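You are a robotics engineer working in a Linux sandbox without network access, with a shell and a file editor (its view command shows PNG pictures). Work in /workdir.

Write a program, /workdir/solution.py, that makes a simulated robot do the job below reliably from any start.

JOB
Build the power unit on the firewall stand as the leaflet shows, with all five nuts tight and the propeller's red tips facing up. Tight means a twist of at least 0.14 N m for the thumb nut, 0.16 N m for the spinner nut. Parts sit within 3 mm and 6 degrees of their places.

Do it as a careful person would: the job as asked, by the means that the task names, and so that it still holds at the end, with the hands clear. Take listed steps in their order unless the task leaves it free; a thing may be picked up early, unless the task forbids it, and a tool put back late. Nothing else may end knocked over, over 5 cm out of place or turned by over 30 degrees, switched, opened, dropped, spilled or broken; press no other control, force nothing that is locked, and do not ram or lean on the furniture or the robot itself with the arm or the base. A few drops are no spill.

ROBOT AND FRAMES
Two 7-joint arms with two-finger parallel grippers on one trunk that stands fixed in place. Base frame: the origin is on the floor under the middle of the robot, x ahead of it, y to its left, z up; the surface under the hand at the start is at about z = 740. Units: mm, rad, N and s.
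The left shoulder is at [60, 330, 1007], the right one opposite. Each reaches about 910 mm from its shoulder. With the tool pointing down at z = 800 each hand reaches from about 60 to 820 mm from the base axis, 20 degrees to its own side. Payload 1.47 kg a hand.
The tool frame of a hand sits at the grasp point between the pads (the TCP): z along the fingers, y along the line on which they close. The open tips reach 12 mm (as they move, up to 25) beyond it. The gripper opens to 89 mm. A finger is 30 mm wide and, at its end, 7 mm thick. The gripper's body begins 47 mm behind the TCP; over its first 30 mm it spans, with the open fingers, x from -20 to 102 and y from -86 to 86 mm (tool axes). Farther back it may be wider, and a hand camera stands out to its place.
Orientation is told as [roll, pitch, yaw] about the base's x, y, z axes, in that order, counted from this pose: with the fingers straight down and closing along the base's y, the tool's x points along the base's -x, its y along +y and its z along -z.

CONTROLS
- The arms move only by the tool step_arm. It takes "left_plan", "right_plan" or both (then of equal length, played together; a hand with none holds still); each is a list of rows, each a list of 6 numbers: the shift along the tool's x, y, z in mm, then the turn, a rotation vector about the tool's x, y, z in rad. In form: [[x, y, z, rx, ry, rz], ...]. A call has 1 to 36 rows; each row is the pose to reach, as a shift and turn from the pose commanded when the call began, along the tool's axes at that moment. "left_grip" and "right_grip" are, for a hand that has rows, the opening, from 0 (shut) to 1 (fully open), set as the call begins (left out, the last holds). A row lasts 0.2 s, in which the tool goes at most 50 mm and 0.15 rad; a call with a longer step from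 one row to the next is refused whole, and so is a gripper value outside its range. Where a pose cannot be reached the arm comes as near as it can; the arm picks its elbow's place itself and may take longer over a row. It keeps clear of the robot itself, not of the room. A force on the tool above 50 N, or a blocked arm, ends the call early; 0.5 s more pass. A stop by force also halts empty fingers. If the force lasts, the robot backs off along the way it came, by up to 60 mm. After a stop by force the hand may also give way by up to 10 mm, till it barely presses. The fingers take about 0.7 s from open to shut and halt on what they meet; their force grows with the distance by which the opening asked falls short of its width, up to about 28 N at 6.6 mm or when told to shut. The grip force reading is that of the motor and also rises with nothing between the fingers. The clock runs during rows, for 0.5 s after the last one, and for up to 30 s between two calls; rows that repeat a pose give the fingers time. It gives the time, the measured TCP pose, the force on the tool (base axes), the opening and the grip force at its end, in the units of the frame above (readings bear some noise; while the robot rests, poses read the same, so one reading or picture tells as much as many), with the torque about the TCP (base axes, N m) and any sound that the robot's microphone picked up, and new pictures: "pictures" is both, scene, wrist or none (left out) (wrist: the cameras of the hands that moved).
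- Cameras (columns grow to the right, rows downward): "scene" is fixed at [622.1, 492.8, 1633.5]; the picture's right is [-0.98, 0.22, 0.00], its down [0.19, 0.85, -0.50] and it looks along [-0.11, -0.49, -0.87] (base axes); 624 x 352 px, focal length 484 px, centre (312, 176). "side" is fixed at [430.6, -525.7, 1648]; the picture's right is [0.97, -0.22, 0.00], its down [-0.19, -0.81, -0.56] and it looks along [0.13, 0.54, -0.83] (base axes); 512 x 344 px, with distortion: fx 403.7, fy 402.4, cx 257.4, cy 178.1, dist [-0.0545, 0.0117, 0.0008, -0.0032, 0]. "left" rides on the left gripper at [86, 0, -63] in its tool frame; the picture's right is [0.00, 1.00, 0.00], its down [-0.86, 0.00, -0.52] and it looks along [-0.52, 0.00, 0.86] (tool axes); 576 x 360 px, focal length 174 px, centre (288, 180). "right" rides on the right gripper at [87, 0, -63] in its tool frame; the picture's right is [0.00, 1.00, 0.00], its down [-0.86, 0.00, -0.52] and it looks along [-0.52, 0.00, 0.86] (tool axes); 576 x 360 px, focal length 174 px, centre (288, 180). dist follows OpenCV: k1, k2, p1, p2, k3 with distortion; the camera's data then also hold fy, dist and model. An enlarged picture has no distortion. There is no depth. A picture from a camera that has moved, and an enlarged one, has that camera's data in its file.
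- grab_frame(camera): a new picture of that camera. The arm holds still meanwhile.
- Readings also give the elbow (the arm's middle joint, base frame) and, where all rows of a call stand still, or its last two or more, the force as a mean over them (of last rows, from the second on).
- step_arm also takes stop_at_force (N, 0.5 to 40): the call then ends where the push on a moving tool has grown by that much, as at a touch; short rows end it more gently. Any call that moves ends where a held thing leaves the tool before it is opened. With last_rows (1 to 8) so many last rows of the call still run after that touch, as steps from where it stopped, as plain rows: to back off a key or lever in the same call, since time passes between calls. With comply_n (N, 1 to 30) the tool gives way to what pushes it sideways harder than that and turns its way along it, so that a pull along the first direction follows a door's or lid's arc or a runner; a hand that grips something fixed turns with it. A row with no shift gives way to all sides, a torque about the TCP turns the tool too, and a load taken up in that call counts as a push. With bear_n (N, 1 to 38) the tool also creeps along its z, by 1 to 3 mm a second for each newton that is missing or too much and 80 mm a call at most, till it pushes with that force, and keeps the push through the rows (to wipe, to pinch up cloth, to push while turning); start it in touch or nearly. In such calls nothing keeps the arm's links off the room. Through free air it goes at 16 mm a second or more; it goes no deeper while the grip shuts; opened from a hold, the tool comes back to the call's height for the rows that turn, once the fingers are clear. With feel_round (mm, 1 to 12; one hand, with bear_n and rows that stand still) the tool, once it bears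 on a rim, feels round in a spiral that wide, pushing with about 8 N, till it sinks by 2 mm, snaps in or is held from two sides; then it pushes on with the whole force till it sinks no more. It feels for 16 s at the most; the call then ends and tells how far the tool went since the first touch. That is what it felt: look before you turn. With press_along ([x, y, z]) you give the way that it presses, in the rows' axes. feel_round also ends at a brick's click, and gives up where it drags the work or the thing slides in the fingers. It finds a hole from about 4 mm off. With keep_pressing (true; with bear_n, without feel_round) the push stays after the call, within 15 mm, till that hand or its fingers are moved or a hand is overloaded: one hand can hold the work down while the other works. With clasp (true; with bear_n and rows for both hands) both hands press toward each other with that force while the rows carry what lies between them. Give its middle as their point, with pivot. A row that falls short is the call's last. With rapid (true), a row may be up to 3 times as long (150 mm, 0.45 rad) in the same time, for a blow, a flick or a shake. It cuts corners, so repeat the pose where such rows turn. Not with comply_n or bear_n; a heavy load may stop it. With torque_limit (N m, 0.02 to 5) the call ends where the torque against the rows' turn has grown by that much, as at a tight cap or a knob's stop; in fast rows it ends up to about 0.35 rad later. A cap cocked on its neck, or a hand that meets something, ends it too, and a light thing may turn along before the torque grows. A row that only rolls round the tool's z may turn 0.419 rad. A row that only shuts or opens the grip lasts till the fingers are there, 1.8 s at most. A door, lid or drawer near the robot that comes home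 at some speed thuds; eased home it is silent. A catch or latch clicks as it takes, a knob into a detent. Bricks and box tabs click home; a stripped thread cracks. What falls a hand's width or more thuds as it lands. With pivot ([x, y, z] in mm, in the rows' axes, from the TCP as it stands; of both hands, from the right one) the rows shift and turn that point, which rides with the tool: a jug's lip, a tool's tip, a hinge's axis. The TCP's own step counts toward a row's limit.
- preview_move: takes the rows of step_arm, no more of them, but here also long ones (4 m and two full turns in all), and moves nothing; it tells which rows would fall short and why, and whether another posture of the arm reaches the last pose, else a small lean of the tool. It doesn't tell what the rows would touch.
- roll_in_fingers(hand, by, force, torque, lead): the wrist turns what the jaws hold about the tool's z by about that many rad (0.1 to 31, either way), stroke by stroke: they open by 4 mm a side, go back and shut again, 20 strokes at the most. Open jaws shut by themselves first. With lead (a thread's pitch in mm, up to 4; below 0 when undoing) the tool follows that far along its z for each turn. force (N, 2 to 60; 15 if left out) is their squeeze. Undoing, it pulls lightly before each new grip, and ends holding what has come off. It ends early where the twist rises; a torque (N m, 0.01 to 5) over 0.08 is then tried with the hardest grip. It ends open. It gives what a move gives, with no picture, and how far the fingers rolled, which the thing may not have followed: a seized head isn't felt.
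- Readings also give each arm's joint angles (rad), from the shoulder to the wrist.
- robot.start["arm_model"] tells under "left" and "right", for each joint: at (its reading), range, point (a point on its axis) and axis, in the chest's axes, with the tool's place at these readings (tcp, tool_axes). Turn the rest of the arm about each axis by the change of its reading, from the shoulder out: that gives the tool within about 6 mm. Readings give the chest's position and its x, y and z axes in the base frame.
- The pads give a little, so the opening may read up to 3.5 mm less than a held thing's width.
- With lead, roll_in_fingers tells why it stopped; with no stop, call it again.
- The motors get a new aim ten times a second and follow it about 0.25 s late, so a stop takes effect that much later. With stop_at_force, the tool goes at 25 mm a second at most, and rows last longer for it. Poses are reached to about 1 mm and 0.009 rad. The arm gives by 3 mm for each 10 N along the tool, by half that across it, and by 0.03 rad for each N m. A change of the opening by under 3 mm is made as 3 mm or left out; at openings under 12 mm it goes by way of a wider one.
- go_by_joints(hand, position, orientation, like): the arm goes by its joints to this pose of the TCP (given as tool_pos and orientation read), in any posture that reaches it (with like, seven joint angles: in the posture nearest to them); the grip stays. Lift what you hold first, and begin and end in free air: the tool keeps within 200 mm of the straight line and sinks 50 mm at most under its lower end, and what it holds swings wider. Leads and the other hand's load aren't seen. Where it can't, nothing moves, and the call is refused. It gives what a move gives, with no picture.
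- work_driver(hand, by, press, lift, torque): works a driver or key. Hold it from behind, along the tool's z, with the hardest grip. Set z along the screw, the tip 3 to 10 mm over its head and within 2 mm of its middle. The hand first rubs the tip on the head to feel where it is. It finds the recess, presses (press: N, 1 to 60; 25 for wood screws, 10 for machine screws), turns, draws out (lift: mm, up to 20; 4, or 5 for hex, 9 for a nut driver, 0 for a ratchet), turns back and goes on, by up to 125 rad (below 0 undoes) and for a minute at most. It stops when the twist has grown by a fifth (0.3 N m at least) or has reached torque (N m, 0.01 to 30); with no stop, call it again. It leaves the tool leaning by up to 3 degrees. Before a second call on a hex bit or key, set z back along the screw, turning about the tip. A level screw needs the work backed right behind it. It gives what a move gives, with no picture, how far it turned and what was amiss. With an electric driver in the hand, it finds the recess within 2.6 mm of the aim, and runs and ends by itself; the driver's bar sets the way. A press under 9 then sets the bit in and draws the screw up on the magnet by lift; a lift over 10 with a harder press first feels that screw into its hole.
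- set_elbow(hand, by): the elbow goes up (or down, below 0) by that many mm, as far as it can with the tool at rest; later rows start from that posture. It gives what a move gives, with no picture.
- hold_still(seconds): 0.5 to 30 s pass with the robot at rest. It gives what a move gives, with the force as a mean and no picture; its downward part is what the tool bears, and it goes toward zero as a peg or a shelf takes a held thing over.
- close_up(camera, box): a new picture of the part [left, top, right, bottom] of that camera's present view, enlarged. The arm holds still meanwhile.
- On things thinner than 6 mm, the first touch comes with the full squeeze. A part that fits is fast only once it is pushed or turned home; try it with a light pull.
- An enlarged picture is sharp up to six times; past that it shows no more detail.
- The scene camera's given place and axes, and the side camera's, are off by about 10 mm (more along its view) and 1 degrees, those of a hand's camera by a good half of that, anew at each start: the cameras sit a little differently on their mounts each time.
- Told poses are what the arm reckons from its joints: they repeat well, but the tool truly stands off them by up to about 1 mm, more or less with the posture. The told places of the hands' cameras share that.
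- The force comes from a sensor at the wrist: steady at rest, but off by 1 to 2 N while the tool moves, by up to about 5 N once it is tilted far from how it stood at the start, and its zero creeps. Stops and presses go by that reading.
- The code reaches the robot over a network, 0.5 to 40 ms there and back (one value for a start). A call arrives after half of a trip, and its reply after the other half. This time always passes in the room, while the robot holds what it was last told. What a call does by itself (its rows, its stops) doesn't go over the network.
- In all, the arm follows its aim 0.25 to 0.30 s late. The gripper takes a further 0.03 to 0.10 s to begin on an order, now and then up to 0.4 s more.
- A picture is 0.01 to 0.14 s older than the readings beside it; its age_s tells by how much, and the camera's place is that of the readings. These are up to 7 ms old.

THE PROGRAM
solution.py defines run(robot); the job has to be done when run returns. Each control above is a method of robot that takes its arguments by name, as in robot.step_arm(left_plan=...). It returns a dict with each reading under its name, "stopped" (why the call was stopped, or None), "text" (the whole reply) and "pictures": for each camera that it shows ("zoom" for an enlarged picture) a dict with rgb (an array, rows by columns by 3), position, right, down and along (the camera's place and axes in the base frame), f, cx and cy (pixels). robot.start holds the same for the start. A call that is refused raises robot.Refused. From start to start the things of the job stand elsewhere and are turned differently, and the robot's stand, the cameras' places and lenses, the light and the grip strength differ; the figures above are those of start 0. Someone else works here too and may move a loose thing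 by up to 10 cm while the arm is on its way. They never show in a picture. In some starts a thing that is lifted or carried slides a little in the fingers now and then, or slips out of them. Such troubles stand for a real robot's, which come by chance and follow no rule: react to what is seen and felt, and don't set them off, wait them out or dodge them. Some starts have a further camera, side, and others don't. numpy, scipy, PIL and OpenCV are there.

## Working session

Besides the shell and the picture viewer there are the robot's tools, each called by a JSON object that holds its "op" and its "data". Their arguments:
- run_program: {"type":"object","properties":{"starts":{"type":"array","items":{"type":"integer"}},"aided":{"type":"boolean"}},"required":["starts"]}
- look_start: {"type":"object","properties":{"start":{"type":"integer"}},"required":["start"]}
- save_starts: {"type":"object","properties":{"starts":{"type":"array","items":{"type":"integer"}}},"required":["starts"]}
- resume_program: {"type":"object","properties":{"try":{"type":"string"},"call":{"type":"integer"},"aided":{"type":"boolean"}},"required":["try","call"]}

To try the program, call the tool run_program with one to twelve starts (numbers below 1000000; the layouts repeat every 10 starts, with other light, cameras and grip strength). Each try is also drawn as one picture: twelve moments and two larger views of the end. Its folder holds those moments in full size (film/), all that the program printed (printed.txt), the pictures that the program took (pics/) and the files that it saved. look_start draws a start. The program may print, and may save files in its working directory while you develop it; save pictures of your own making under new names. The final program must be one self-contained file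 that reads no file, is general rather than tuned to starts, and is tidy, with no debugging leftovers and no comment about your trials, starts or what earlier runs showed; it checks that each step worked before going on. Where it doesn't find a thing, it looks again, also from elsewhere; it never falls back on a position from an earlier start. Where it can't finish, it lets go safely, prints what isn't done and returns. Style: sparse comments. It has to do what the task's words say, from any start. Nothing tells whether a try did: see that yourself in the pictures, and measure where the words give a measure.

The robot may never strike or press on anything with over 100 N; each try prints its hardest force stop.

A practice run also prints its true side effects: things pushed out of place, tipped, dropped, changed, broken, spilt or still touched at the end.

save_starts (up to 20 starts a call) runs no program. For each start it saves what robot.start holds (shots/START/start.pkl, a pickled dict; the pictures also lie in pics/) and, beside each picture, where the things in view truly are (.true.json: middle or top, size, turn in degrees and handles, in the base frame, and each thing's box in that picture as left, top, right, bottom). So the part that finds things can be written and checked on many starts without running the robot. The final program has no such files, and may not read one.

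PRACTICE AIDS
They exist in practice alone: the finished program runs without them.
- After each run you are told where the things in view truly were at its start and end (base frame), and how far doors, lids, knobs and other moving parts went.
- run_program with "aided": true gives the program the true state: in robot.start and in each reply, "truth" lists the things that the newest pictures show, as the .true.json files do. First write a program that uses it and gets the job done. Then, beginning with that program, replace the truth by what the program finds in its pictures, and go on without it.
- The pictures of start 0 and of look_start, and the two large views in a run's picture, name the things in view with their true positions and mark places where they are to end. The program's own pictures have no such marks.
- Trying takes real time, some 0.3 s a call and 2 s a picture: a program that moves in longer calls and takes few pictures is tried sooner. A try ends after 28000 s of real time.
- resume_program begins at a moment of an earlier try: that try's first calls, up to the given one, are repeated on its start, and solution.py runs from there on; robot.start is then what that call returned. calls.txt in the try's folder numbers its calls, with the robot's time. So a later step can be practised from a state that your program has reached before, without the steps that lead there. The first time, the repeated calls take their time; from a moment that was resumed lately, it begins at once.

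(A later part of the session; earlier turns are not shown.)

```bash
cd /workdir/dev; cat p3_stand.py p4_world.py p5_see.py
```

```text
# ---------------------------------------------------------------- seeing the stand

BRIGHTER = np.array([0.7, 0.7, 0.1])


def stand_outline(pose, view, bare=True):
    """The firewall's two rims and, while it is bare, its brackets. pose: x, y, lift, yaw."""
    axes = rot_z(pose[3])
    eye = (view.eye - pose[:3]) @ axes
    lip = arc(LIP_Z * UP, 81.0, 120)
    lip[:, 2] -= 6.0 * (lip[:, :2] @ eye[:2] > 81.0 ** 2)
    parts = [lip, arc(WALL_Z * UP, 72.0, 90)]
    corners = np.array([[17.5, 12], [17.5, 31.5], [-17.5, 31.5], [-17.5, 12], [-14.5, 12],
                        [-14.5, 28.5], [14.5, 28.5], [14.5, 12], [17.5, 12]])
    for sign in (1, -1) * bare:
        for a, b in zip(sign * corners[:-1], sign * corners[1:]):
            facing = (b[1] - a[1]) * (eye[0] - a[0]) > (b[0] - a[0]) * (eye[1] - a[1])
            z = WALL_Z + (0.0 if facing else 5.0)
            parts.append(flipped(line([*a, z], [*b, z], int(apart(a, b) / 2))))
    return placed(np.vstack(parts), pose[:3], axes)


def spot_stand(view, near, within):
    """The pose of the bare stand, from the pale disc and the brackets on it, or None."""
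    lifts = np.outer(np.linspace(-1, 1, 11), [0, 0, 15, 0])
    turns = np.outer(np.linspace(-1, 1, 31), [0, 0, 0, 0.8])
    for centre in view.blobs("pale", 78, at_height(near, LIP_Z + 3), within + 130)[:2]:
        pose, scale = np.r_[centre[:2], 0, 0], view.scale(centre)
        for half, step, changes in ((24, 2.4, lifts), (4, 1.0, turns), (4, 1.0, lifts / 3)):
            shifts = level_grid(half, step)
            scores = np.array([edge_scores(view, stand_outline(pose + change, view), shifts, max(1.5, step * scale),
                                           BRIGHTER) for change in changes])
            change, shift = np.unravel_index(np.argmax(scores), scores.shape)
            pose = pose + changes[change] + np.r_[shifts[shift], 0]
        pose, share = fit_outline([view], stand_outline, pose, [5, 5, 8, 0.05], (3, 3, 2.5, 2, 2), BRIGHTER)
        if share > 0.5:
            return pose
    return None


def calibrate(views, poses):
    """The camera's mount and the stand's pose that explain several pictures at once."""
    outlines = [stand_outline(pose, view) for view, pose in zip(views, poses)]
    pixels = [view.project(outline[::9, :3]) for view, outline in zip(views, outlines)]
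    spread = np.array([6, 6, 6, 0.012, 0.012, 0.012, 30, 30, 0.2, 0.1])

    def model(x, view):
        view.remount(x[:6])
        return stand_outline(x[6:], view)

    def misfit(x):
        return np.concatenate([(v.project(model(x, v)[::9, :3]) - p).ravel() for v, p in zip(views, pixels)])

    x = np.r_[np.zeros(6), np.median(poses, axis=0) * [1, 1, 0, 1]]
    for _ in range(3):
        miss = misfit(x)
        slopes = np.column_stack([(misfit(x + 0.01 * spread * e) - miss) / 0.01 for e in np.eye(10)])
        x = x - spread * np.linalg.solve(slopes.T @ slopes + 25 * np.eye(10), slopes.T @ miss)
    x[8] = 0.0
    x, share = fit_outline(views, model, x, spread * np.r_[np.ones(8), 0.01, 1], (4, 3, 2, 2), BRIGHTER)
    return x[:6], x[6:], share


# ---------------------------------------------------------------- keeping clear

class Solid:
    """An upright cylinder or tube (one size) or box (two half sizes) from z = low to high."""

    def __init__(self, centre, size, low, high, yaw=0.0, bore=-np.inf):
        self.centre, self.size, self.yaw = np.array(centre[:2], float), np.atleast_1d(size), yaw
        self.low, self.high, self.bore = low, high, bore
        self.radius = np.linalg.norm(self.size)

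    def distance(self, points):
        flat = points[:, :2] - self.centre
        if len(self.size) == 1:
            out = np.hypot(flat[:, 0], flat[:, 1])
            side = np.maximum(out - self.radius, self.bore - out)
        else:
            over = np.abs(flat @ rot_z(self.yaw)[:2, :2]) - self.size
            side = np.hypot(*np.maximum(over, 0).T) + np.minimum(over.max(axis=1), 0)
        level = np.maximum(self.low - points[:, 2], points[:, 2] - self.high)
        return np.hypot(np.maximum(side, 0), np.maximum(level, 0)) + np.minimum(np.maximum(side, level), 0)

    def points(self):
        if len(self.size) == 1:
            flat = arc(np.zeros(3), self.radius, int(self.radius / 2) + 6)[:, :3]
        else:
            flat = shell([0, 0, 0], [0, 0, 0.1], self.size, self.size, 12) @ rot_z(self.yaw).T
        return np.vstack([flat + [*self.centre, z] for z in (self.low, (self.low + self.high) / 2, self.high)])


def shell(start, end, near, far, step):
    """Points on a tapering bar from start to end; near and far are its half sizes at the two ends."""
    start, end = np.array(start, float), np.array(end, float)
    way = unit(end - start)
    first = unit(np.cross([0, 1, 0], way)) if abs(way[0]) > 0.1 else np.array([1.0, 0, 0])
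    second = np.cross(way, first)
    count = int(np.linalg.norm(end - start) / step) + 2
    points = []
    for i, t in enumerate(np.linspace(0, 1, count)):
        a, b = (1 - t) * np.array(near) + t * np.array(far)
        u, v = np.meshgrid(np.linspace(-a, a, int(2 * a / step) + 2), np.linspace(-b, b, int(2 * b / step) + 2))
        keep = (np.abs(u) == a) | (np.abs(v) == b) | (i in (0, count - 1))
        points.append(start + t * (end - start) + u[keep, None] * first + v[keep, None] * second)
    return np.vstack(points)


HAND_BODY = np.vstack([
    shell([0, 0, -47], [0, 0, -85], (21, 50), (27, 50), 7),
    shell([0, 0, -85], [0, 0, -115], (27, 50), (30, 48), 8),
    shell([0, 0, -115], [0, 0, -185], (30, 48), (37, 42), 16),
    shell([0, 0, -185], [0, 0, -290], (42, 42), (48, 48), 24),
    shell([-44, 0, -78], [-44, 0, -120], (12, 17), (12, 17), 8),
    shell([86, 0, -60], [99, 0, -86], (20, 20), (20, 20), 8),
    shell([86, 0, -84], [37, 0, -125], (7, 7), (7, 7), 14)])
FINGER_SHAPES = {}


def hand_shape(opening):
    """Points on the hand in its tool frame."""
    opening = 2 * int(round(opening / 2))
    if opening not in FINGER_SHAPES:
        y, tip = opening / 2, tip_depth(opening)
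        elbow = [0, 44 + 0.38 * opening, -40 - 0.0033 * opening ** 2]
        finger = np.vstack([
            shell([0, y + 3.7, tip], [0, y + 3.7, tip - 40], (15.3, 3.7), (15.3, 3.7), 4),
            shell([0, y + 10.5, tip - 7], [0, y + 10.5, tip - 48], (12, 3.5), (14, 3.5), 5),
            shell([0, y + 7, tip - 48], [0, 20, -50], (14, 7), (14, 7), 7),
            shell([0, y + 9, tip - 46], elbow, (7, 7), (7, 8), 5),
            shell(elbow, [0, 40, -85], (7, 8), (7, 8), 6)])
        FINGER_SHAPES[opening] = np.vstack([finger, finger * [1, -1, 1], HAND_BODY])
    return FINGER_SHAPES[opening]


def clearance(points, solids, easel):
    """The least distance of points from the solids and the easel, up to 30 mm."""
    local = (points - easel[:3]) @ rot_z(easel[3])
    ahead = 135 - local[:, 0] + np.maximum(local[:, 2] - 812, 0) * 0.43
    board = np.max([0.92 * ahead, np.abs(local[:, 1]) - 222, 798 - local[:, 2]], axis=0)
    least = min(30.0, board.min())
    low, high = points.min(axis=0), points.max(axis=0)
    for solid in solids:
        margin = solid.radius + least
        if solid.high + least > low[2] and np.all((solid.centre > low[:2] - margin) & (solid.centre < high[:2] + margin)):
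            least = min(least, solid.distance(points[points[:, 2] < solid.high + least]).min())
    return least


# ---------------------------------------------------------------- the parts

SIZES = {  # radius, radius of the hole, height
    "controller": (13.5, 0.0, 15.0), "standoff": (7.0, 3.0, 25.0), "motor": (25.0, 0.0, 93.0),
    "nut": (9.8, 2.5, 12.0), "cowl": (77.0, 54.5, 88.0), "driver": (13.8, 4.25, 10.0),
    "propeller": (12.0, 4.25, 12.0), "washer": (13.0, 4.25, 4.0), "spinner": (13.3, 4.0, 37.0),
    "board": (45.0, 0.0, 8.0), "rest": (22.5, 0.0, 4.0)}
PROFILES = {
    "spinner": [(13.3, 0), (13.3, 13), (12.9, 18), (11.6, 24), (9.1, 30), (6.0, 34), (1.5, 37)],
    "cowl": [(76.7, 0), (76.7, 52), (76.0, 62), (73.5, 72), (67.0, 81), (57.5, 88)],
    "motor": [(25.0, 11), (25.0, 41)]}
BOXES = {"controller": (13, 27, 5.9), "board": (45, 118, 4), "rest": (35, 22.5, 2)}
SYMMETRY = {"controller": 2 * np.pi, "motor": np.pi / 2, "propeller": np.pi, "board": np.pi, "rest": np.pi}
LYING_TILT = {"nut": np.pi / 2, "standoff": np.pi / 2, "driver": np.pi / 2, "spinner": 1.87}


def convex_body(kind):
    """Points whose hull is the part's main body."""
    if kind in BOXES:
        corners = np.array(list(itertools.product((1, -1), repeat=3)))
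        return np.vstack([corners * (BOXES[kind] - bevel) for bevel in 1 - np.eye(3)]) + BOXES[kind][2] * UP
    radius, _, height = SIZES[kind]
    return np.vstack([ring(r, z, 48) for r, z in PROFILES.get(kind, [(radius, 0), (radius, height)])])


def ring(radius, z, count=16):
    return arc(z * UP, radius, count)[:, :3]


def patch(xs, ys, z):
    return np.array(list(itertools.product(xs, ys, [z])), float)


def rectangle(left, right, near, far, z, count):
    corners = np.array([[left, near, z], [right, near, z], [right, far, z], [left, far, z]], float)
    return np.vstack([line(a, b, count) for a, b in zip(corners, np.roll(corners, -1, axis=0))])


def crosswise(outline):
    return np.vstack([placed(outline, 0, rot_z((k + 0.5) * np.pi / 2)) for k in range(4)])


BODIES = {kind: convex_body(kind) for kind in SIZES}
MOTOR_ARMS = crosswise(np.vstack([
    line([32, -9.3, 0], [60, -9.3, 0], 12), arc(np.array([60.0, 0, 0]), 9.3, 14, 0, np.pi / 2),
    line([60, 9.3, 0], [32, 9.3, 0], 12), flipped(arc(np.array([60.0, 0, 0]), 3.0, 14))]))
BLADES = np.array([-100, -85, -70, -55, 55, 70, 85, 100])
MARKS = {  # the paints that a part shows, and where
    "board": [("brown", patch((-38, 0, 38), np.arange(-110, 111, 20), 8))],
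    "rest": [("slate", patch(np.arange(-30, 31, 10), (-19, 19), 4))],
    "cowl": [("yellow", ring(62, 85, 40))],
    "motor": [("grey", ring(20, 42)), ("grey", crosswise(rectangle(35, 64, -6, 6, 3, 4))[:, :3])],
    "controller": [("blue", rectangle(-12, 12, -26, 26, 11, 8)[:, :3]), ("steel", patch((-8, 0, 8), range(4, 24, 3), 12))],
    "propeller": [("red", patch((-132, -124, 124, 132), (-3, 0, 3), 6)), ("blade", patch(BLADES, (-8, 0, 8), 6))],
    "standoff": [("steel", ring(5, 25))],
    "washer": [("steel", np.vstack([ring(7, 4), ring(11, 4)]))],
    "driver": [("grey", np.vstack([ring(7, 10), ring(12, 9), ring(11, 3)]))],
    "nut": [("brass", np.vstack([ring(5, 11), ring(8, 10), ring(8, 2)]))],
    "spinner": [("steel", np.vstack([ring(r, z, 8) for r, z in ((9, 4), (9, 11), (8, 18), (6, 25), (3, 31))]))]}


class Part:
    """foot is the middle of its underside; the third of its axes points to its top."""

    def __init__(self, kind, foot, yaw=0.0, tilt=0.0):
        self.kind, self.foot, self.axes = kind, np.array(foot, float), rot_z(yaw) @ rot_y(tilt)
        self.radius, self.hole, self.height = SIZES[kind]

    @property
    def yaw(self):
        return bearing(self.axes[:, 1]) - np.pi / 2

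    @property
    def tilt(self):
        return np.arccos(np.clip(self.axes[2, 2], -1, 1))

    @property
    def lying(self):
        return self.tilt > 0.8

    @property
    def unusual(self):
        """Whether it rests in a way that takes more to believe."""
        if self.kind == "propeller":
            return self.foot[2] < TABLE + 10
        return self.kind != "nut" and self.lying != (self.kind == "spinner")

    @property
    def middle(self):
        return self.foot + self.axes[:, 2] * self.height / 2

    @property
    def top(self):
        return self.points()[:, 2].max() if self.lying else self.foot[2] + self.height

    @property
    def frame(self):
        """How wide a picture of it has to be."""
        return {"controller": 85, "motor": 170, "cowl": 200, "propeller": 75, "spinner": 65}.get(self.kind, 55)

    def points(self):
        return BODIES[self.kind] @ self.axes.T + self.foot

    def solids(self):
        at, z, yaw = self.foot, self.foot[2], self.yaw
        if self.lying:
            heights = self.points()[:, 2]
            return [Solid(self.middle, (self.height / 2, self.radius), heights.min(), heights.max(), yaw)]
        if self.kind == "controller":
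            return [Solid(at, (13.5, 27.5), z, z + 15, yaw)]
        if self.kind == "motor":
            return [Solid(at, r, z, z + h) for r, h in ((25, 43), (19, 48), (12.5, 53), (4, 93))] + [
                Solid(at, (69, 9), z, z + 3, yaw + a) for a in (np.pi / 4, -np.pi / 4)]
        if self.kind == "cowl":
            return [Solid(at, r, z, z + h, bore=b) for r, b, h in ((78, 68, 70), (72, 60, 80), (64, 54, 88))]
        if self.kind == "propeller":
            return [Solid(at, 12, z, z + 12), Solid(at, (25, 8.5), z, z + 12, yaw)] + [
                Solid(at + way * 82 * heading(yaw), (58, 13), z - 2, z + 14, yaw) for way in (1, -1)]
        if self.kind == "board":
            return [Solid(at, (45, 118), z, z + 8, yaw), Solid(at + self.axes @ [-24, -96, 0], (17, 7), z, z + 16, yaw)
                    ] + [Solid(at + self.axes @ [24, y, 0], 3, z, z + 18) for y in (-46, 2, 50, 98)]
        if self.kind == "rest":
            return [Solid(at, (35, 22.5), z, z + 4, yaw), Solid(at, 10, z, z + 22), Solid(at, 4, z, z + 30)]
        return [Solid(at, self.radius, z, z + self.height)]

    # ------------------------------------------------------------ how it looks

    def silhouette(self, view, count):
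        pixels = view.project(self.points())
        order = cv2.convexHull(pixels.astype(np.float32), returnPoints=False, clockwise=True)[:, 0]
        order = np.r_[order, order[0]]
        ends = np.r_[0, np.cumsum(np.linalg.norm(np.diff(pixels[order], axis=0), axis=1))]
        place = np.interp((np.arange(count) + 0.5) / count * ends[-1], ends, np.arange(len(ends)))
        first, second = (BODIES[self.kind][order[place.astype(int) + k]] for k in (0, 1))
        return np.hstack([first + (place % 1)[:, None] * (second - first), unit(second - first)])

    def outline(self, view):
        """The edges that show in a picture, in the part's own frame."""
        eye = (view.eye - self.foot) @ self.axes
        if self.kind == "motor":
            arms = MOTOR_ARMS.copy()
            arms[:, 2] = 3.0 * (np.sum(np.cross(arms[:, 3:], UP) * (eye - arms[:, :3]), axis=1) < 0)
            return np.vstack([arms, self.silhouette(view, 50)])
        edges = [self.silhouette(view, 30 if self.kind in ("standoff", "propeller") else 70)]
        if self.kind == "controller":
            edges.append(rectangle(-10, 10, 1, 25, 11.8, 10))
        elif self.kind == "spinner" and self.lying:
            edges += [arc(z * UP, self.radius, 16, bearing(eye), 1.0) for z in (0, 13)]
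        elif self.hole and self.kind != "spinner" and not 0 < eye[2] < self.height:
            face = self.height * UP * (eye[2] > 0)
            rings = np.vstack([flipped(arc(face, self.hole, 80 if self.kind == "cowl" else 30))]
                              + [arc(face, self.radius, 50)] * (self.kind != "cowl"))
            edges.append(rings if eye[2] > 0 else flipped(rings))
        return np.vstack(edges)

    def likeness(self, view, shifts=np.zeros((1, 3))):
        """How much the picture looks like the part, from 0 to 1, at each of the shifts."""
        def painted(paint, points):
            pixels = view.project(points @ self.axes.T + self.foot + shifts[:, None])
            seen = view.inside(pixels, 1)
            return np.sum(view.sample(pixels, paint) * seen, axis=1) / np.maximum(seen.sum(axis=1), len(points) / 2)

        marks, outline = MARKS[self.kind], self.outline(view)
        if self.kind == "standoff" and self.lying:
            marks = [("steel", np.vstack([ring(3, z, 6) for z in (3, 12, 22)]))]
        if self.kind == "spinner" and self.lying:
            facing = bearing((view.eye - self.foot) @ self.axes)
            flutes = [self.radius * heading(facing + a) for a in np.linspace(-0.8, 0.8, 12)]
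            outline = np.vstack([outline] + [line(at + UP, at + 12 * UP, 4) for at in flutes])
        rim = self.silhouette(view, 24)[:, :3]
        halo = rim + 4 * unit(rim - BODIES[self.kind].mean(axis=0))
        paint = np.mean([painted(*mark) for mark in marks], axis=0) - 0.8 * painted(marks[0][0], halo)
        gap = max(1.3, 0.7 * view.scale(self.middle))
        return (paint + edge_scores(view, placed(outline, self.foot, self.axes), shifts, gap)) / 2

    def seek(self, view, within, turns=(0.0,), pivot=None):
        """Moves the part to the shift, and the turn about pivot, at which it looks most like the picture."""
        shifts, foot, axes, best = level_grid(within, within / 4), self.foot, self.axes, (-1.0, None, None)
        pivot = self.middle if pivot is None else pivot
        for turn in turns:
            self.foot, self.axes = pivot + rot_z(turn) @ (foot - pivot), rot_z(turn) @ axes
            scores = self.likeness(view, shifts)
            if scores.max() > best[0]:
                best = scores.max(), self.foot + shifts[np.argmax(scores)], self.axes
        score, self.foot, self.axes = best
        return score

    def fit(self, view, spread, frame=np.eye(3)):
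        """Fits the part to the picture's edges, and gives the share of its outline that was found.

        spread: how far it may be off along and about the axes of frame.
        """
        middle, axes, x = self.middle, self.axes, np.zeros(6)
        tolerance = max(0.9, 0.25 * view.scale(middle))

        def pose(x):
            turned = rot(frame @ x[3:]) @ axes
            return middle + frame @ x[:3] - turned[:, 2] * self.height / 2, turned

        for reaches in ((3.5, 2.5), (2.5, 2, 2)):
            outline = self.outline(view)
            x, share = fit_outline([view], lambda x, _: placed(outline, *pose(x)), x, np.maximum(spread, 1e-4),
                                   tolerance * np.array(reaches), tolerance=tolerance)
            self.foot, self.axes = pose(x)
        return share

    def locate(self, view, within):
        """Finds a part that stands or lies within so many mm of where it is thought to be; gives its likeness."""
        turns = self.lying or self.kind in SYMMETRY and self.kind != "propeller"
        reach = 0.3 if self.lying or self.kind == "controller" else 0.08
        while within > 1.5:
            self.seek(view, within, np.linspace(-reach, reach, 7) if turns else [0.0])
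            within, reach = within / 3.5, reach / 3
        share = self.fit(view, [1, 1, 0, 0, 0, 0.05 * turns])
        score = (2 * self.likeness(view)[0] + share) / 3
        if view.size[0] < 1000: note("locate", view, kind=self.kind, foot=self.foot, axes=self.axes, share=score, pts=placed(self.outline(view), self.foot, self.axes))  #DBG
        return score

    def locate_held(self, view, yaw):
        """Finds the part between fingers that point along yaw; that it has slid or tilted has to show clearly."""
        foot, axes, turn = self.foot, self.axes, 0.03 * (self.kind in ("controller", "motor"))
        fits = [(0.33, foot, axes)]
        for shift in patch(range(-8, 9), (-1.5, 0, 1.5), 0) @ rot_z(yaw).T:
            for spread, doubt in (([1.5, 1.5, 0, 0, 0, turn], 0.0), ([1.5, 1.5, 2, 0.004, 0.05, turn], 0.08)):
                self.foot, self.axes = foot + shift, axes
                share = self.fit(view, spread, rot_z(yaw))
                fits.append((share - doubt - 0.02 * np.linalg.norm(self.foot - foot), self.foot, self.axes))
        share, self.foot, self.axes = max(fits, key=lambda fit: fit[0])
        note("held", view, kind=self.kind, foot=self.foot, axes=self.axes, share=share, pts=placed(self.outline(view), self.foot, self.axes))  #DBG
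        self.share = share  #DBG

    def follow_blades(self, view):
        """Turns a propeller to where the ends of its blades show in a wide picture."""
        turns = np.linspace(-0.45, 0.45, 181)
        reaches = np.r_[np.arange(-134, -90, 3), np.arange(92, 135, 3)]
        points = self.foot + 6 * UP + reaches[:, None] * np.array([heading(self.yaw + t) for t in turns])[:, None]
        pixels = view.project(points)
        paint = np.where(np.abs(reaches) > 120, view.sample(pixels, "red"), 0.3 * view.sample(pixels, "blade"))
        amount = np.sum(paint * view.inside(pixels, 1), axis=1)
        near = np.abs(turns - turns[np.argmax(np.convolve(amount, np.hanning(25), "same"))]) < 0.15
        if amount.max() > 1.5:
            self.axes = rot_z(np.average(turns, weights=near * np.maximum(amount - amount.max() / 3, 0))) @ self.axes
        if view.size[0] < 1000: note("blades", view, kind=self.kind, foot=self.foot, axes=self.axes, share=amount.max(), pts=self.foot + 6 * UP + np.outer(reaches, heading(self.yaw)))  #DBG
```

```bash
cd /workdir/dev; cat p6_cell.py
```

```text
# ---------------------------------------------------------------- the work place

DOME = np.array([np.cos(e) * heading(a) - np.sin(e) * UP for e in (0, 0.6, 1.2) for a in np.arange(10) * 0.628])
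FITTINGS = [  # boxes in the stand's frame: x, y, half sizes and top
    (0, 0, 85, 85, PLATE_Z), (0, 21.75, 17.5, 9.75, WALL_Z + 5), (0, -21.75, 17.5, 9.75, WALL_Z + 5),
    (-175, -410, 18, 77, 802), (-80, -410, 22, 48, 788), (-180, -540, 60, 65, 790), (40, -413, 47, 23, 748),
    (40, -420, 6, 52, 770), (40, -427, 6, 45, 800), (40, -434, 6, 38, 852),
    (165, 205, 15, 8, 800), (165, -205, 15, 8, 800)]


class Cell:
    """The hands, what stands around them and the ways between it."""

    def __init__(self, robot):
        self.robot = robot
        self.hands = [Hand(robot, "right"), Hand(robot, "left")]
        self.stand = None
        self.parts, self.holders, self.built = [], [], []

    def other(self, hand):
        return self.hands[hand is self.hands[0]]

    def on_stand(self, x, y, z):
        return at_height(self.stand[:3] + rot_z(self.stand[3]) @ [x, y, 0], z)

    def from_stand(self, points):
        return (points - self.stand[:3]) @ rot_z(self.stand[3])

    def stud(self, index, z):
        return self.on_stand(*STUD_CIRCLE * heading(np.pi / 4 + index * np.pi / 2)[:2], z)

    def solids(self, but=None):
        fixed = [Solid(self.stand, (3000, 3000), 0, TABLE), Solid(self.stand, 72, 0, WALL_Z),
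                 Solid(self.stand, 81, LIP_Z - 6, LIP_Z)]
        fixed += [Solid(self.stud(i, 0), 4.5, 0, STUD_Z) for i in range(4)]
        fixed += [Solid(self.on_stand(x, y, 0), half, 0, top, self.stand[3]) for x, y, *half, top in FITTINGS]
        things = self.parts + self.holders + self.built
        return fixed + [solid for thing in things if thing is not but for solid in thing.solids()]

    def room(self, hand, joints, shape, solids):
        """Slack and clearance of a posture; shape: points of the hand and its load in the tool frame."""
        tcp, axes, pivots, _ = hand.frames(joints)
        arm = np.vstack([pivots[4] + t * (pivots[3] - pivots[4]) + 65 * DOME for t in (0, 0.2, 0.4, 0.6)])
        solids = solids + [Solid(self.other(hand).parking, 110, 1000, 1400)]
        return hand.slack(joints, pivots[4]), min(
            clearance(shape @ axes.T + tcp, solids, self.stand), clearance(arm, solids, self.stand))

    def margin(self, hand, poses, shape, solids):
        """The least slack and clearance along poses."""
        least, joints = np.array([99.0, 99.0]), None
        for pose in poses:
            before, joints = joints, hand.solve(pose, joints)
            if joints is None or (before is not None and np.abs(joints - before).max() > 0.7):
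                return -np.ones(2)
            least = np.minimum(least, self.room(hand, joints, shape, solids))
            if least.min() < 0:
                break
        return least

    def exits(self, hand, pose, joints, shape, solids, gap):
        """Poses in free air that lie in a clear straight line from pose, each with its joints."""
        if joints is None:
            return []
        inward = heading(bearing(hand.shoulder - pose[:3]))
        least = min(self.room(hand, joints, shape, solids)[1], 0.6 * gap) - 2
        found = [(pose, joints)]
        for way in (UP, UP + 0.4 * inward, UP + 1.2 * inward, -tool_axes(*pose[3:])[:, 2]):
            last = joints
            for length in range(15, 250, 15):
                out = lifted(pose, length * way)
                last = hand.solve(out, last)
                if last is None or out[2] > 1080 or self.room(hand, last, shape, solids)[1] < least:
                    break
                if length % 45 == 0 or length == 15:
                    found.append((out, last))
        return [(out, last) for out, last in found if self.room(hand, last, shape, solids)[1] > gap]

    def route(self, hand, goal, shape):
        """The pose from which the arm can go by its joints to a place over goal, and the joints there."""
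        solids = self.solids()

        def detour(pair):
            (first, _), (last, _) = pair
            return first[2] + last[2] + apart(first, hand.pose) + apart(last, goal)

        for gap in (20, 9):
            pairs = itertools.product(self.exits(hand, hand.pose, hand.joints, shape, solids, gap),
                                      self.exits(hand, goal, hand.solve(goal), shape, solids, gap))
            for (first, begin), (_, end) in sorted(pairs, key=detour):
                count = int(np.abs(end - begin).max() * 400 / gap) + 2
                order = np.linspace(0, 1, count)[np.argsort(np.arange(count) % 5)]
                if all(self.room(hand, begin + t * (end - begin), shape, solids)[1] > gap for t in order):
                    return first, end
            say("travel: none", gap, hand.pose, goal)  #DBG
        raise Failed("there is no clear way for the arm")

    def travel(self, hand, goal, opening=None, load=None):
        """Takes the hand to a pose: straight up, over by its joints and straight down, as low as is clear."""
        shape = hand_shape(hand.opening if opening is None else max(opening, hand.opening))
        first, joints = self.route(hand, goal, shape if load is None else np.vstack([shape, load]))
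        hand.stopped = None
        if first is not hand.pose:
            hand.move(first)
        if not hand.stopped:
            hand.swing(joints)
        if not hand.stopped:
            hand.move(goal, opening)
        if hand.stopped or np.linalg.norm(hand.tcp - goal[:3]) > 5:
            say("travel: short", hand.stopped, hand.pose, goal)  #DBG
            raise Failed("the part slipped" if load is not None and hand.opening < 3 else "the arm was held up")

    def park(self, hand):
        if np.linalg.norm(hand.tcp - hand.parking) > 10:
            self.travel(hand, np.r_[hand.parking, hand.outward(hand.parking), 0])

    def use(self, hand):
        """Clears the other hand away, and shifts all places to where this one reckons the stand to be."""
        self.park(self.other(hand))
        if hand.stand is not None:
            for thing in self.parts + self.holders + self.built:
                thing.foot = thing.foot + hand.stand[:3] - self.stand[:3]
            self.stand = hand.stand

    def vantage(self, hand, point, height, turn=0.0, lean=0.3):
        """A pose whose camera looks down on point, or comes as near to that as the arm can."""
        solids = self.solids()
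        inward = heading(bearing(hand.shoulder - point))
        for back in range(0, 320, 15):
            eye = point + height * UP + back * inward
            yaw = hand.outward(eye) + turn
            for tilt in (lean, lean / 2, 0):
                pose = np.r_[eye - tool_axes(yaw, tilt) @ hand.lens_place, yaw, tilt]
                slack, clear = self.margin(hand, [pose], hand_shape(FULL_OPEN), solids)
                if slack > 10 and clear > 22:
                    return pose
        raise Failed("there is no place to look from")


# ---------------------------------------------------------------- looking round

BLOBS = {  # the radius of the blob that a part's first paint makes, and how far off its centre may be
    "board": (45, 80), "rest": (25, 24), "cowl": (70, 30), "motor": (28, 20), "propeller": (8, 4),
    "controller": (14, 20), "nut": (10, 5), "driver": (14, 7), "washer": (13, 5), "spinner": (13, 7),
    "standoff": (7, 4)}
LOOKOUTS = [[(20, 170), (-120, 275), (-250, 120)], [(50, 50), (-10, 290), (-140, 60), (-280, 250)]]
ON_REST = TABLE + 22


class Looker(Cell):
    def find_stand(self):
        for _ in range(3):
            for camera in ("right", "left", "scene"):
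                view = View(self.robot.grab_frame(camera=camera)["pictures"][camera], np.zeros(6))
                pose = spot_stand(view, [680, 0], 280)
                if pose is not None:
                    self.stand = pose * [1, 1, 0, 1]
                    return
            for hand in self.hands:
                hand.shift([30, 40 * hand.side, 0])
        raise Failed("the stand was not found")

    def learn_camera(self, hand):
        """Looks at the stand from several sides, to find both its place and how the camera sits."""
        self.use(hand)
        views, poses, centre = [], [], self.on_stand(0, 0, WALL_Z)
        for extra in (0, 30):
            for turn, lean, height in ((2.1, 0.0, 220), (1.1, 0.1, 200), (0.0, 0.1, 290), (0.0, 0.6, 190),
                                       (-1.1, 0.1, 200), (-2.1, 0.0, 220)):
                self.travel(hand, self.vantage(hand, centre, height + extra, -turn * hand.side, lean), FULL_OPEN)
                view = hand.look(centre, 200)
                pose = spot_stand(view, centre, 40)
                if pose is not None:
                    views.append(view)
                    poses.append(pose)
            if len(views) >= 5:
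                hand.mount, hand.stand, share = calibrate(views, poses)
                say("calib", hand.name, len(views), hand.stand, share)  #DBG
                if share > 0.6:
                    self.stand = hand.stand
                    return
        raise Failed("the stand could not be measured")

    def floor(self, point):
        """The height of what a small part at point would rest on."""
        x, y, _ = self.from_stand(point)
        if max(abs(x), abs(y)) < 85:
            return WALL_Z if np.hypot(x, y) < 72 else PLATE_Z
        under = [solid for holder in self.holders if holder.kind == "board" for solid in holder.solids()[:2]]
        return max([TABLE] + [s.high for s in under if s.distance(at_height(point, TABLE + 4)[None])[0] < 0])

    def guesses(self, kind, view, blob, solids):
        """The ways in which a part may rest so that it shows at blob, each with its likeness."""
        for tilt in sorted({0.0, LYING_TILT.get(kind, 0.0)}):
            model = Part(kind, np.zeros(3), 0.0, tilt)
            mark = model.middle if tilt else MARKS[kind][0][1][:, 2].mean() * UP + [128 * (kind == "propeller"), 0, 0]
            height = mark[2] - model.points()[:, 2].min() if tilt else mark[2]
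            levels = (ON_REST, TABLE) if kind == "propeller" else (WALL_Z, TABLE + 16, PLATE_Z, TABLE + 8, TABLE)
            for level in levels:
                pivot = view.on_level(view.project(blob), level + height)
                x, y, _ = self.from_stand(pivot)
                if not (x > -465 and -358 < y < 335) or (kind != "propeller" and abs(self.floor(pivot) - level) > 1):
                    continue
                if clearance(pivot + np.outer(np.arange(3, 200, 3), unit(view.eye - pivot)), solids, self.stand) < 0:
                    continue
                if kind in ("board", "rest"):
                    turns = self.stand[3] + np.linspace(-0.3, 0.3, 7)
                elif tilt:
                    turns = np.arange(0, 2 * np.pi if kind == "spinner" else np.pi, 0.26)
                else:
                    turns = np.arange(0, *{"propeller": (2 * np.pi, 0.06), "controller": (2 * np.pi, 0.17),
                                           "motor": (np.pi / 2, 0.13)}.get(kind, (1, 1)))
                part = Part(kind, pivot - mark, 0.0, tilt)
                if part.seek(view, BLOBS[kind][1], turns, pivot) > 0.25:
                    yield part.locate(view, max(BLOBS[kind][1] / 3, 2)), part

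    def interpret(self, views, wanted):
        """Finds the wanted parts in the views: the large ones first, as they hide and mimic the small ones."""
        self.parts, self.holders = [], []
        for kinds in (("board", "rest"), ("cowl", "motor", "propeller", "controller"),
                      ("nut", "driver", "washer", "spinner", "standoff")):
            known = self.holders if "board" in kinds else self.parts
            solids, found = self.solids(), []
            for kind, view in itertools.product([k for k in kinds if k in wanted or known is self.holders], views):
                paint, marks = MARKS[kind][0]
                centre = self.on_stand(-150, 0, TABLE + marks[:, 2].mean())
                for blob in view.blobs(paint, BLOBS[kind][0], centre, 400)[:30]:
                    found += [(score - 0.1 * part.unusual, part) for score, part in self.guesses(kind, view, blob, solids)]
            for score, part in sorted(found, key=lambda pair: -pair[0]):
                plain = part.kind in ("nut", "washer", "standoff") and not part.lying
                taken = [solid for thing in self.parts + self.built for solid in thing.solids()]
                if (score > (0.66 if plain else 0.48)
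                        and sum(thing.kind == part.kind for thing in known) < max(wanted.count(part.kind), 1)
                        and clearance(np.linspace(part.foot, part.middle, 5), taken, self.stand) > 3):
                    known.append(part)
                    part.score = score  #DBG

    def survey(self, wanted):
        """Finds the loose parts; looks from further places as long as any is missing."""
        seen = []
        for lookouts in LOOKOUTS:
            for hand in sorted(self.hands, key=lambda h: np.linalg.norm(h.tcp - h.parking) < 10):
                self.use(hand)
                for x, y in lookouts:
                    point = self.on_stand(x, y * hand.side, TABLE)
                    turn = wrap(self.stand[3] + np.pi - hand.outward(point))
                    self.travel(hand, self.vantage(hand, point, 300, turn), FULL_OPEN)
                    view = hand.panorama()
                    seen.append((view, view.eye - hand.stand[:3]))
                    note("pano", view, stand=hand.stand, hand=hand.name, wanted=wanted, built=[(p.kind, p.foot, p.yaw) for p in self.built])  #DBG
            for view, offset in seen:
                view.eye = self.stand[:3] + offset
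            self.interpret([view for view, _ in seen], wanted)
            report_survey(self, wanted)  #DBG
            if len(self.parts) == len(wanted):
                return
```

```bash
cd /workdir/dev; cat p7_grip.py
```

```text
# ---------------------------------------------------------------- grips

LEANS = (0.0, 0.2, 0.35, 0.5, 0.7, 0.9)
ALL_YAWS = np.radians(np.arange(0, 360, 10))
RISES = {"controller": 6.5, "standoff": 10.0, "motor": 26.0, "nut": 2.0, "driver": 2.0, "propeller": 1.0,
         "washer": -2.0, "spinner": 2.5}
OVERLAPS = {"standoff": 5.5, "nut": 4.5, "driver": 4.0}
COWL_WIDTH = 86.0
RIGHTING_LEANS = {"nut": (0.0, -0.15), "driver": (0.0, -0.15), "standoff": (-0.2,), "spinner": (-0.45, -0.35)}
RIGHTED_LEAN = 1.1


class Grip:
    """A part between the fingers of a hand at pose: its foot and axes in the tool frame."""

    def __init__(self, hand, part, pose, width):
        self.hand, self.part, self.start, self.width = hand, part, pose, width
        self.firm, self.loose = (FULL_OPEN, width - 22) if part.kind == "cowl" else (0.0, width + 12)
        self.way_in, self.way_out = UP, 0 * UP
        self.record(pose)

    def record(self, pose):
        axes = tool_axes(*pose[3:])
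        self.foot, self.axes = axes.T @ (self.part.foot - pose[:3]), axes.T @ self.part.axes

    def follow(self, pose):
        """Puts the part where it is with the hand at pose."""
        axes = tool_axes(*pose[3:])
        self.part.foot, self.part.axes = pose[:3] + axes @ self.foot, axes @ self.axes

    def holds(self):
        return self.part.kind == "cowl" or -4.5 < self.hand.opening - self.width < 2.5

    def foot_height(self):
        return (self.hand.tcp + self.hand.axes @ self.foot)[2]

    def upright_lean(self):
        return np.arctan2(self.axes[0, 2], -self.axes[2, 2])

    def turn(self, lean):
        """The part's yaw less the hand's."""
        return bearing(tool_axes(0, lean) @ self.axes[:, 1]) - np.pi / 2

    def pose(self, foot, yaw, lean):
        return np.r_[foot - tool_axes(yaw, lean) @ self.foot, yaw, lean]

    def resting(self, spot, yaw, lean):
        """The pose at which the part touches the table at spot, or else the fingers nearly do."""
        axes = tool_axes(yaw, lean)
        body = (BODIES[self.part.kind] @ self.axes.T + self.foot) @ axes.T
        fingers = np.vstack([hand_shape(self.width), hand_shape(self.loose)]) @ axes[2]
        lowest = min(body[:, 2].min(), (axes @ self.foot)[2], fingers.min() - 1)
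        return np.r_[at_height(spot - body.mean(axis=0), TABLE - lowest), yaw, lean]

    def load(self):
        """Points on the held part, in the tool frame."""
        self.follow(self.hand.pose)
        points = np.vstack([solid.points() for solid in self.part.solids()])
        return ((self.part.points() if self.part.lying else points) - self.hand.tcp) @ self.hand.axes


def pinch(hand, part, yaw, lean, width, anchor, low, along, shallow=False):
    """The grip whose fingertips pass over anchor, along mm off their middle, and come down to z = low.

    A shallow grip only just overlaps the part, and the fingers open less for it.
    """
    z = low + 15 * abs(np.sin(lean)) + along * np.sin(lean)
    if shallow:
        z = max(z, part.top - OVERLAPS[part.kind])
    tcp = at_height(anchor, z) - tool_axes(yaw, lean) @ [along, 0, tip_depth(width)]
    grip = Grip(hand, part, np.r_[tcp, yaw, lean], width)
    grip.loose -= 4 * shallow
    return [grip] if z < part.top - min(3.4, part.height / 2.1) else []


def carrying_grips(hand, part, lean, cramped=False):
    """The grips with one lean; the cramped ones are many more, and less sure."""
    alongs = [-np.clip(30 * lean, -9, 9) * (part.kind not in ("controller", "motor", "propeller"))]
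    alongs = (-11, -5, 0, 5, 11) if cramped else [-12 * (lean > 0)] if part.kind == "washer" else alongs
    grips = []
    if part.kind == "cowl":
        for yaw in ALL_YAWS if lean > 0.3 else ():
            tcp = part.foot + 87 * UP - tool_axes(yaw, lean)[:, 2] * (tip_depth(COWL_WIDTH) - 12 - 20 * lean)
            grips.append(Grip(hand, part, np.r_[tcp, yaw, lean], COWL_WIDTH))
    elif part.lying:
        bottom, anchor = part.points()[:, 2].min(), part.foot + min(part.height / 2, 12) * part.axes[:, 2]
        for yaw, along in itertools.product(part.yaw + np.array([0, np.pi]), alongs):
            grips += pinch(hand, part, yaw, lean, 2 * part.radius, anchor, bottom + 1.5, along)
            if part.height < 2 * part.radius:
                grips += pinch(hand, part, yaw + np.pi / 2, lean, part.height, anchor, bottom + 10, along)
    else:
        yaws = np.r_[ALL_YAWS, ALL_YAWS + 0.087] if cramped else ALL_YAWS
        yaws = part.yaw + np.array([0, np.pi]) if part.kind in ("controller", "propeller") else yaws
        width = 54.0 if part.kind == "controller" else 2 * part.radius
        low = max(part.foot[2] + RISES[part.kind], TABLE + 1)
        for yaw, along in itertools.product(yaws, alongs):
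            grips += pinch(hand, part, yaw, lean, width, part.foot, low, along, cramped and part.kind in OVERLAPS)
    return grips


def righting_grips(hand, part):
    """Grips on a lying part from which raising the camera's side stands it up."""
    ends = [(part.foot, part.axes[:, 2])]
    if part.kind != "spinner":
        ends.append((part.foot + part.height * part.axes[:, 2], -part.axes[:, 2]))
    low = part.points()[:, 2].min() + 1.5
    return [grip for (end, way), lean in itertools.product(ends, RIGHTING_LEANS[part.kind])
            for grip in pinch(hand, part, bearing(way) + np.pi, lean, 2 * part.radius, end + 13 * way, low, 0.0)]


# ---------------------------------------------------------------- taking and setting down

class Handler(Looker):
    held = None

    def ease(self, hand, pose, back, opening, solids):
        """How comfortably the hand gets from back mm away to a pose; None if it does not."""
        shape = hand_shape(opening)
        if clearance(shape @ tool_axes(*pose[3:]).T + pose[:3], solids, self.stand) < 0.5:
            return None
        count = int(np.linalg.norm(back) / 30) + 2
        slack, clear = self.margin(hand, [lifted(pose, t * back + 4 * UP) for t in np.linspace(1, 0, count)],
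                                   shape, solids)
        if slack < 4 or clear < 1.5:
            return None
        return min(slack, 30) / 6 + min(clear, 9) - 1.5 * abs(wrap(pose[3] - hand.outward(pose[:3]))) - 3 * abs(pose[4])

    def way_out(self, part):
        """The shortest level shift after which nothing hangs over the part."""
        overhead = [solid for solid in self.solids(part) if solid.low > part.top - 2]
        column = np.vstack([part.points()[::3] + z * UP for z in range(0, 70, 10)])
        shifts = sorted(level_grid(20, 4), key=np.linalg.norm)
        return next((s for s in shifts if clearance(column + s, overhead, self.stand) > 2), shifts[0])

    def ease_of_taking(self, grip, solids, way_out):
        """Also settles from where the hand comes: from above or, failing that, along its fingers."""
        hand, axes = grip.hand, tool_axes(*grip.start[3:])
        rise = grip.part.top + 20 - (hand_shape(grip.loose) @ axes[2]).min() - grip.start[2]
        for cost, way in enumerate((UP, -axes[:, 2])):
            grip.way_in, grip.way_out = way * rise / way[2], way_out
            score = self.ease(hand, grip.start, grip.way_in, grip.loose, solids)
            if score is not None and (not way_out.any() or self.ease(
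                    hand, lifted(grip.start, way_out), grip.way_in, grip.width, solids) is not None):
                return score - cost
        return None

    def feasible(self, part, grips):
        """Those of the grips that the hands can get to, the easiest first."""
        solids, way_out = self.solids(part), self.way_out(part)
        rated = [(self.ease_of_taking(grip, solids, way_out), grip) for grip in grips]
        return [grip for _, grip in sorted((r for r in rated if r[0] is not None), key=lambda r: -r[0])]

    def ways_down(self, grip, lean):
        """Poses that set the gripped part on a free spot of the table, the easiest first."""
        hand, solids = grip.hand, self.solids(grip.part)
        spots = level_grid(260, 15) + self.on_stand(-260, 0, TABLE + 3)
        spots = spots[(self.from_stand(spots)[:, 0] > -400) & (spots[:, 0] > 340)]
        space = np.min([solid.distance(spots) for solid in solids[1:]], axis=0) - grip.part.radius
        merit = np.minimum(space, 75) - 0.1 * np.linalg.norm(spots[:, :2] - [440, 40 * hand.side], axis=1)
        for _ in range(4):
            spot = spots[np.argmax(merit - 1000 * (space < 25))]
            merit[np.linalg.norm(spots - spot, axis=1) < 80] -= 500
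            poses = [grip.resting(spot, yaw, lean) for yaw in ALL_YAWS[::2]]
            rated = [(self.ease(hand, pose, 40 * UP, grip.loose, solids), pose) for pose in poses]
            yield from (pose for _, pose in sorted((r for r in rated if r[0] is not None), key=lambda r: -r[0]))

    def plan_righting(self, part):
        for grip in self.feasible(part, [grip for hand in self.hands for grip in righting_grips(hand, part)]):
            for pose in self.ways_down(grip, RIGHTED_LEAN):
                return grip, pose
        return None

    def plan_relay(self, part, helps=lambda part: True):
        """A grip and a pose that put the part on a free spot, such that it helps."""
        for cramped, leans in ((False, LEANS), (True, np.arange(-0.55, 1.2, 0.1))):
            grips = [grip for hand in self.hands for lean in leans for grip in carrying_grips(hand, part, lean, cramped)]
            for grip in self.feasible(part, grips)[:6]:
                for pose in itertools.islice(self.ways_down(grip, grip.start[4]), 24):
                    grip.follow(pose)
                    helped = helps(part)
                    grip.follow(grip.start)
                    if helped:
                        return grip, pose
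        return None

    def lookout(self, grip, pose):
        """The lowest pose over the one given from which the camera has a clear view of the part."""
        hand, solids = grip.hand, self.solids(grip.part)[1:]
        for higher in (lifted(pose, rise * UP) for rise in range(0, 150, 20)):
            eye = higher[:3] + tool_axes(*pose[3:]) @ hand.lens_place
            if (clearance(np.linspace(grip.part.middle, eye, 40)[8:], solids, self.stand) > 4
                    and hand.solve(higher) is not None):
                return higher
        return pose

    def sight(self, hand, part, within):
        """Measures a part anew from where the hand is; gives its likeness."""
        score = part.locate(hand.look(part.middle, part.frame + within), within)
        if part.kind == "propeller":
            part.follow_blades(hand.look())
        return score

    def take(self, grip):
        hand, part, (yaw, lean) = grip.hand, grip.part, grip.start[3:]
        self.use(hand)
        self.travel(hand, self.lookout(grip, lifted(grip.pose(part.foot, yaw, lean), grip.way_in)), grip.loose)
        expected, expected_yaw = part.foot, part.yaw
        score = self.sight(hand, part, 10)
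        say("seen", part.kind, hand.name, grip.start, part.foot - expected, score, true_error(part))  #DBG
        if score < (0.3 if part.kind == "spinner" and not part.lying else 0.4):
            raise Failed("it is no longer where it was seen")
        grip.start = grip.pose(part.foot, yaw + wrap(part.yaw - expected_yaw), lean)
        if apart(part.foot, expected) > 3.5 and self.ease(hand, grip.start, grip.way_in, grip.loose,
                                                          self.solids(part)) is None:
            raise Failed("it has been moved")
        hand.move(lifted(grip.start, grip.way_in))
        hand.move(grip.start, pace=4, stop_at_force=6)
        if hand.tcp[2] > grip.start[2] + 2:
            say("down", hand.tcp - grip.start[:3], hand.stopped, hand.force)  #DBG
            raise Failed("the fingers met something")
        hand.grip(grip.firm)
        say("shut", hand.opening, hand.reading("grip_force"), hand.force)  #DBG
        if not grip.holds():
            raise Failed("the fingers missed it")
        grip.record(hand.pose)
        grip.foot[1] -= (grip.foot + grip.axes[:, 2] * part.height / 2)[1]
        self.parts.remove(part)
        self.held = grip
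        if grip.way_out.any():
            hand.shift(grip.way_out + 3 * UP, pace=5)
        pegs = [solid.high - part.foot[2] for solid in self.solids() if solid.distance(part.middle[None])[0] < 0]
        hand.shift(grip.way_in + 2 * UP if grip.way_in[:2].any() and not pegs else (max(pegs + [16]) + 6) * UP, pace=11)
        self.check(grip)

    def check(self, grip):
        if not grip.holds() or "left the tool" in (grip.hand.stopped or ""):
            say("slip", grip.part.kind, grip.hand.pose, grip.hand.opening, grip.hand.stopped)  #DBG
            self.held = None
            raise Failed("it slipped out of the fingers")

    def release(self, grip):
        """Opens the fingers and lifts them just clear of the part."""
        hand = grip.hand
        grip.follow(hand.pose)
        hand.grip(grip.loose)
        self.held = None
        tips = (hand_shape(grip.loose) @ hand.axes[2]).min() + hand.tcp[2]
        hand.shift((min(grip.part.top - tips, 35) + 6) * UP, pace=15)

    def set_down(self, grip, pose):
        hand, part = grip.hand, grip.part
        self.travel(hand, lifted(pose, 25 * UP), load=grip.load())
        self.check(grip)
        hand.move(lifted(pose, 6 * UP))
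        hand.move(pose, pace=1, stop_at_force=3)
        self.release(grip)
        if abs(pose[4] - grip.start[4]) > 0.5:
            lower_end = part.foot + part.height * part.axes[:, 2] * (part.axes[2, 2] < 0)
            part = Part(part.kind, at_height(lower_end, TABLE))
        say("set down", part.kind, pose, hand.stopped)  #DBG
        self.parts.append(part)
        if part.kind == "spinner" and not part.lying: look_at_upright(self)  #DBG

    def carry(self, grip, pose):
        self.take(grip)
        self.set_down(grip, pose)

    def let_go(self):
        """Ends whatever was going on: sets a held part down, and opens the fingers."""
        grip = self.held
        if grip is not None and grip.holds():
            for pose in itertools.islice(self.ways_down(grip, grip.start[4]), 3):
                with contextlib.suppress(Failed, self.robot.Refused):
                    self.set_down(grip, pose)
                if self.held is None:
                    break
        if self.held is not None:
            if grip.holds():
                grip.hand.shift((TABLE - grip.foot_height()) * UP, pace=4, stop_at_force=4)
            self.release(grip)
```

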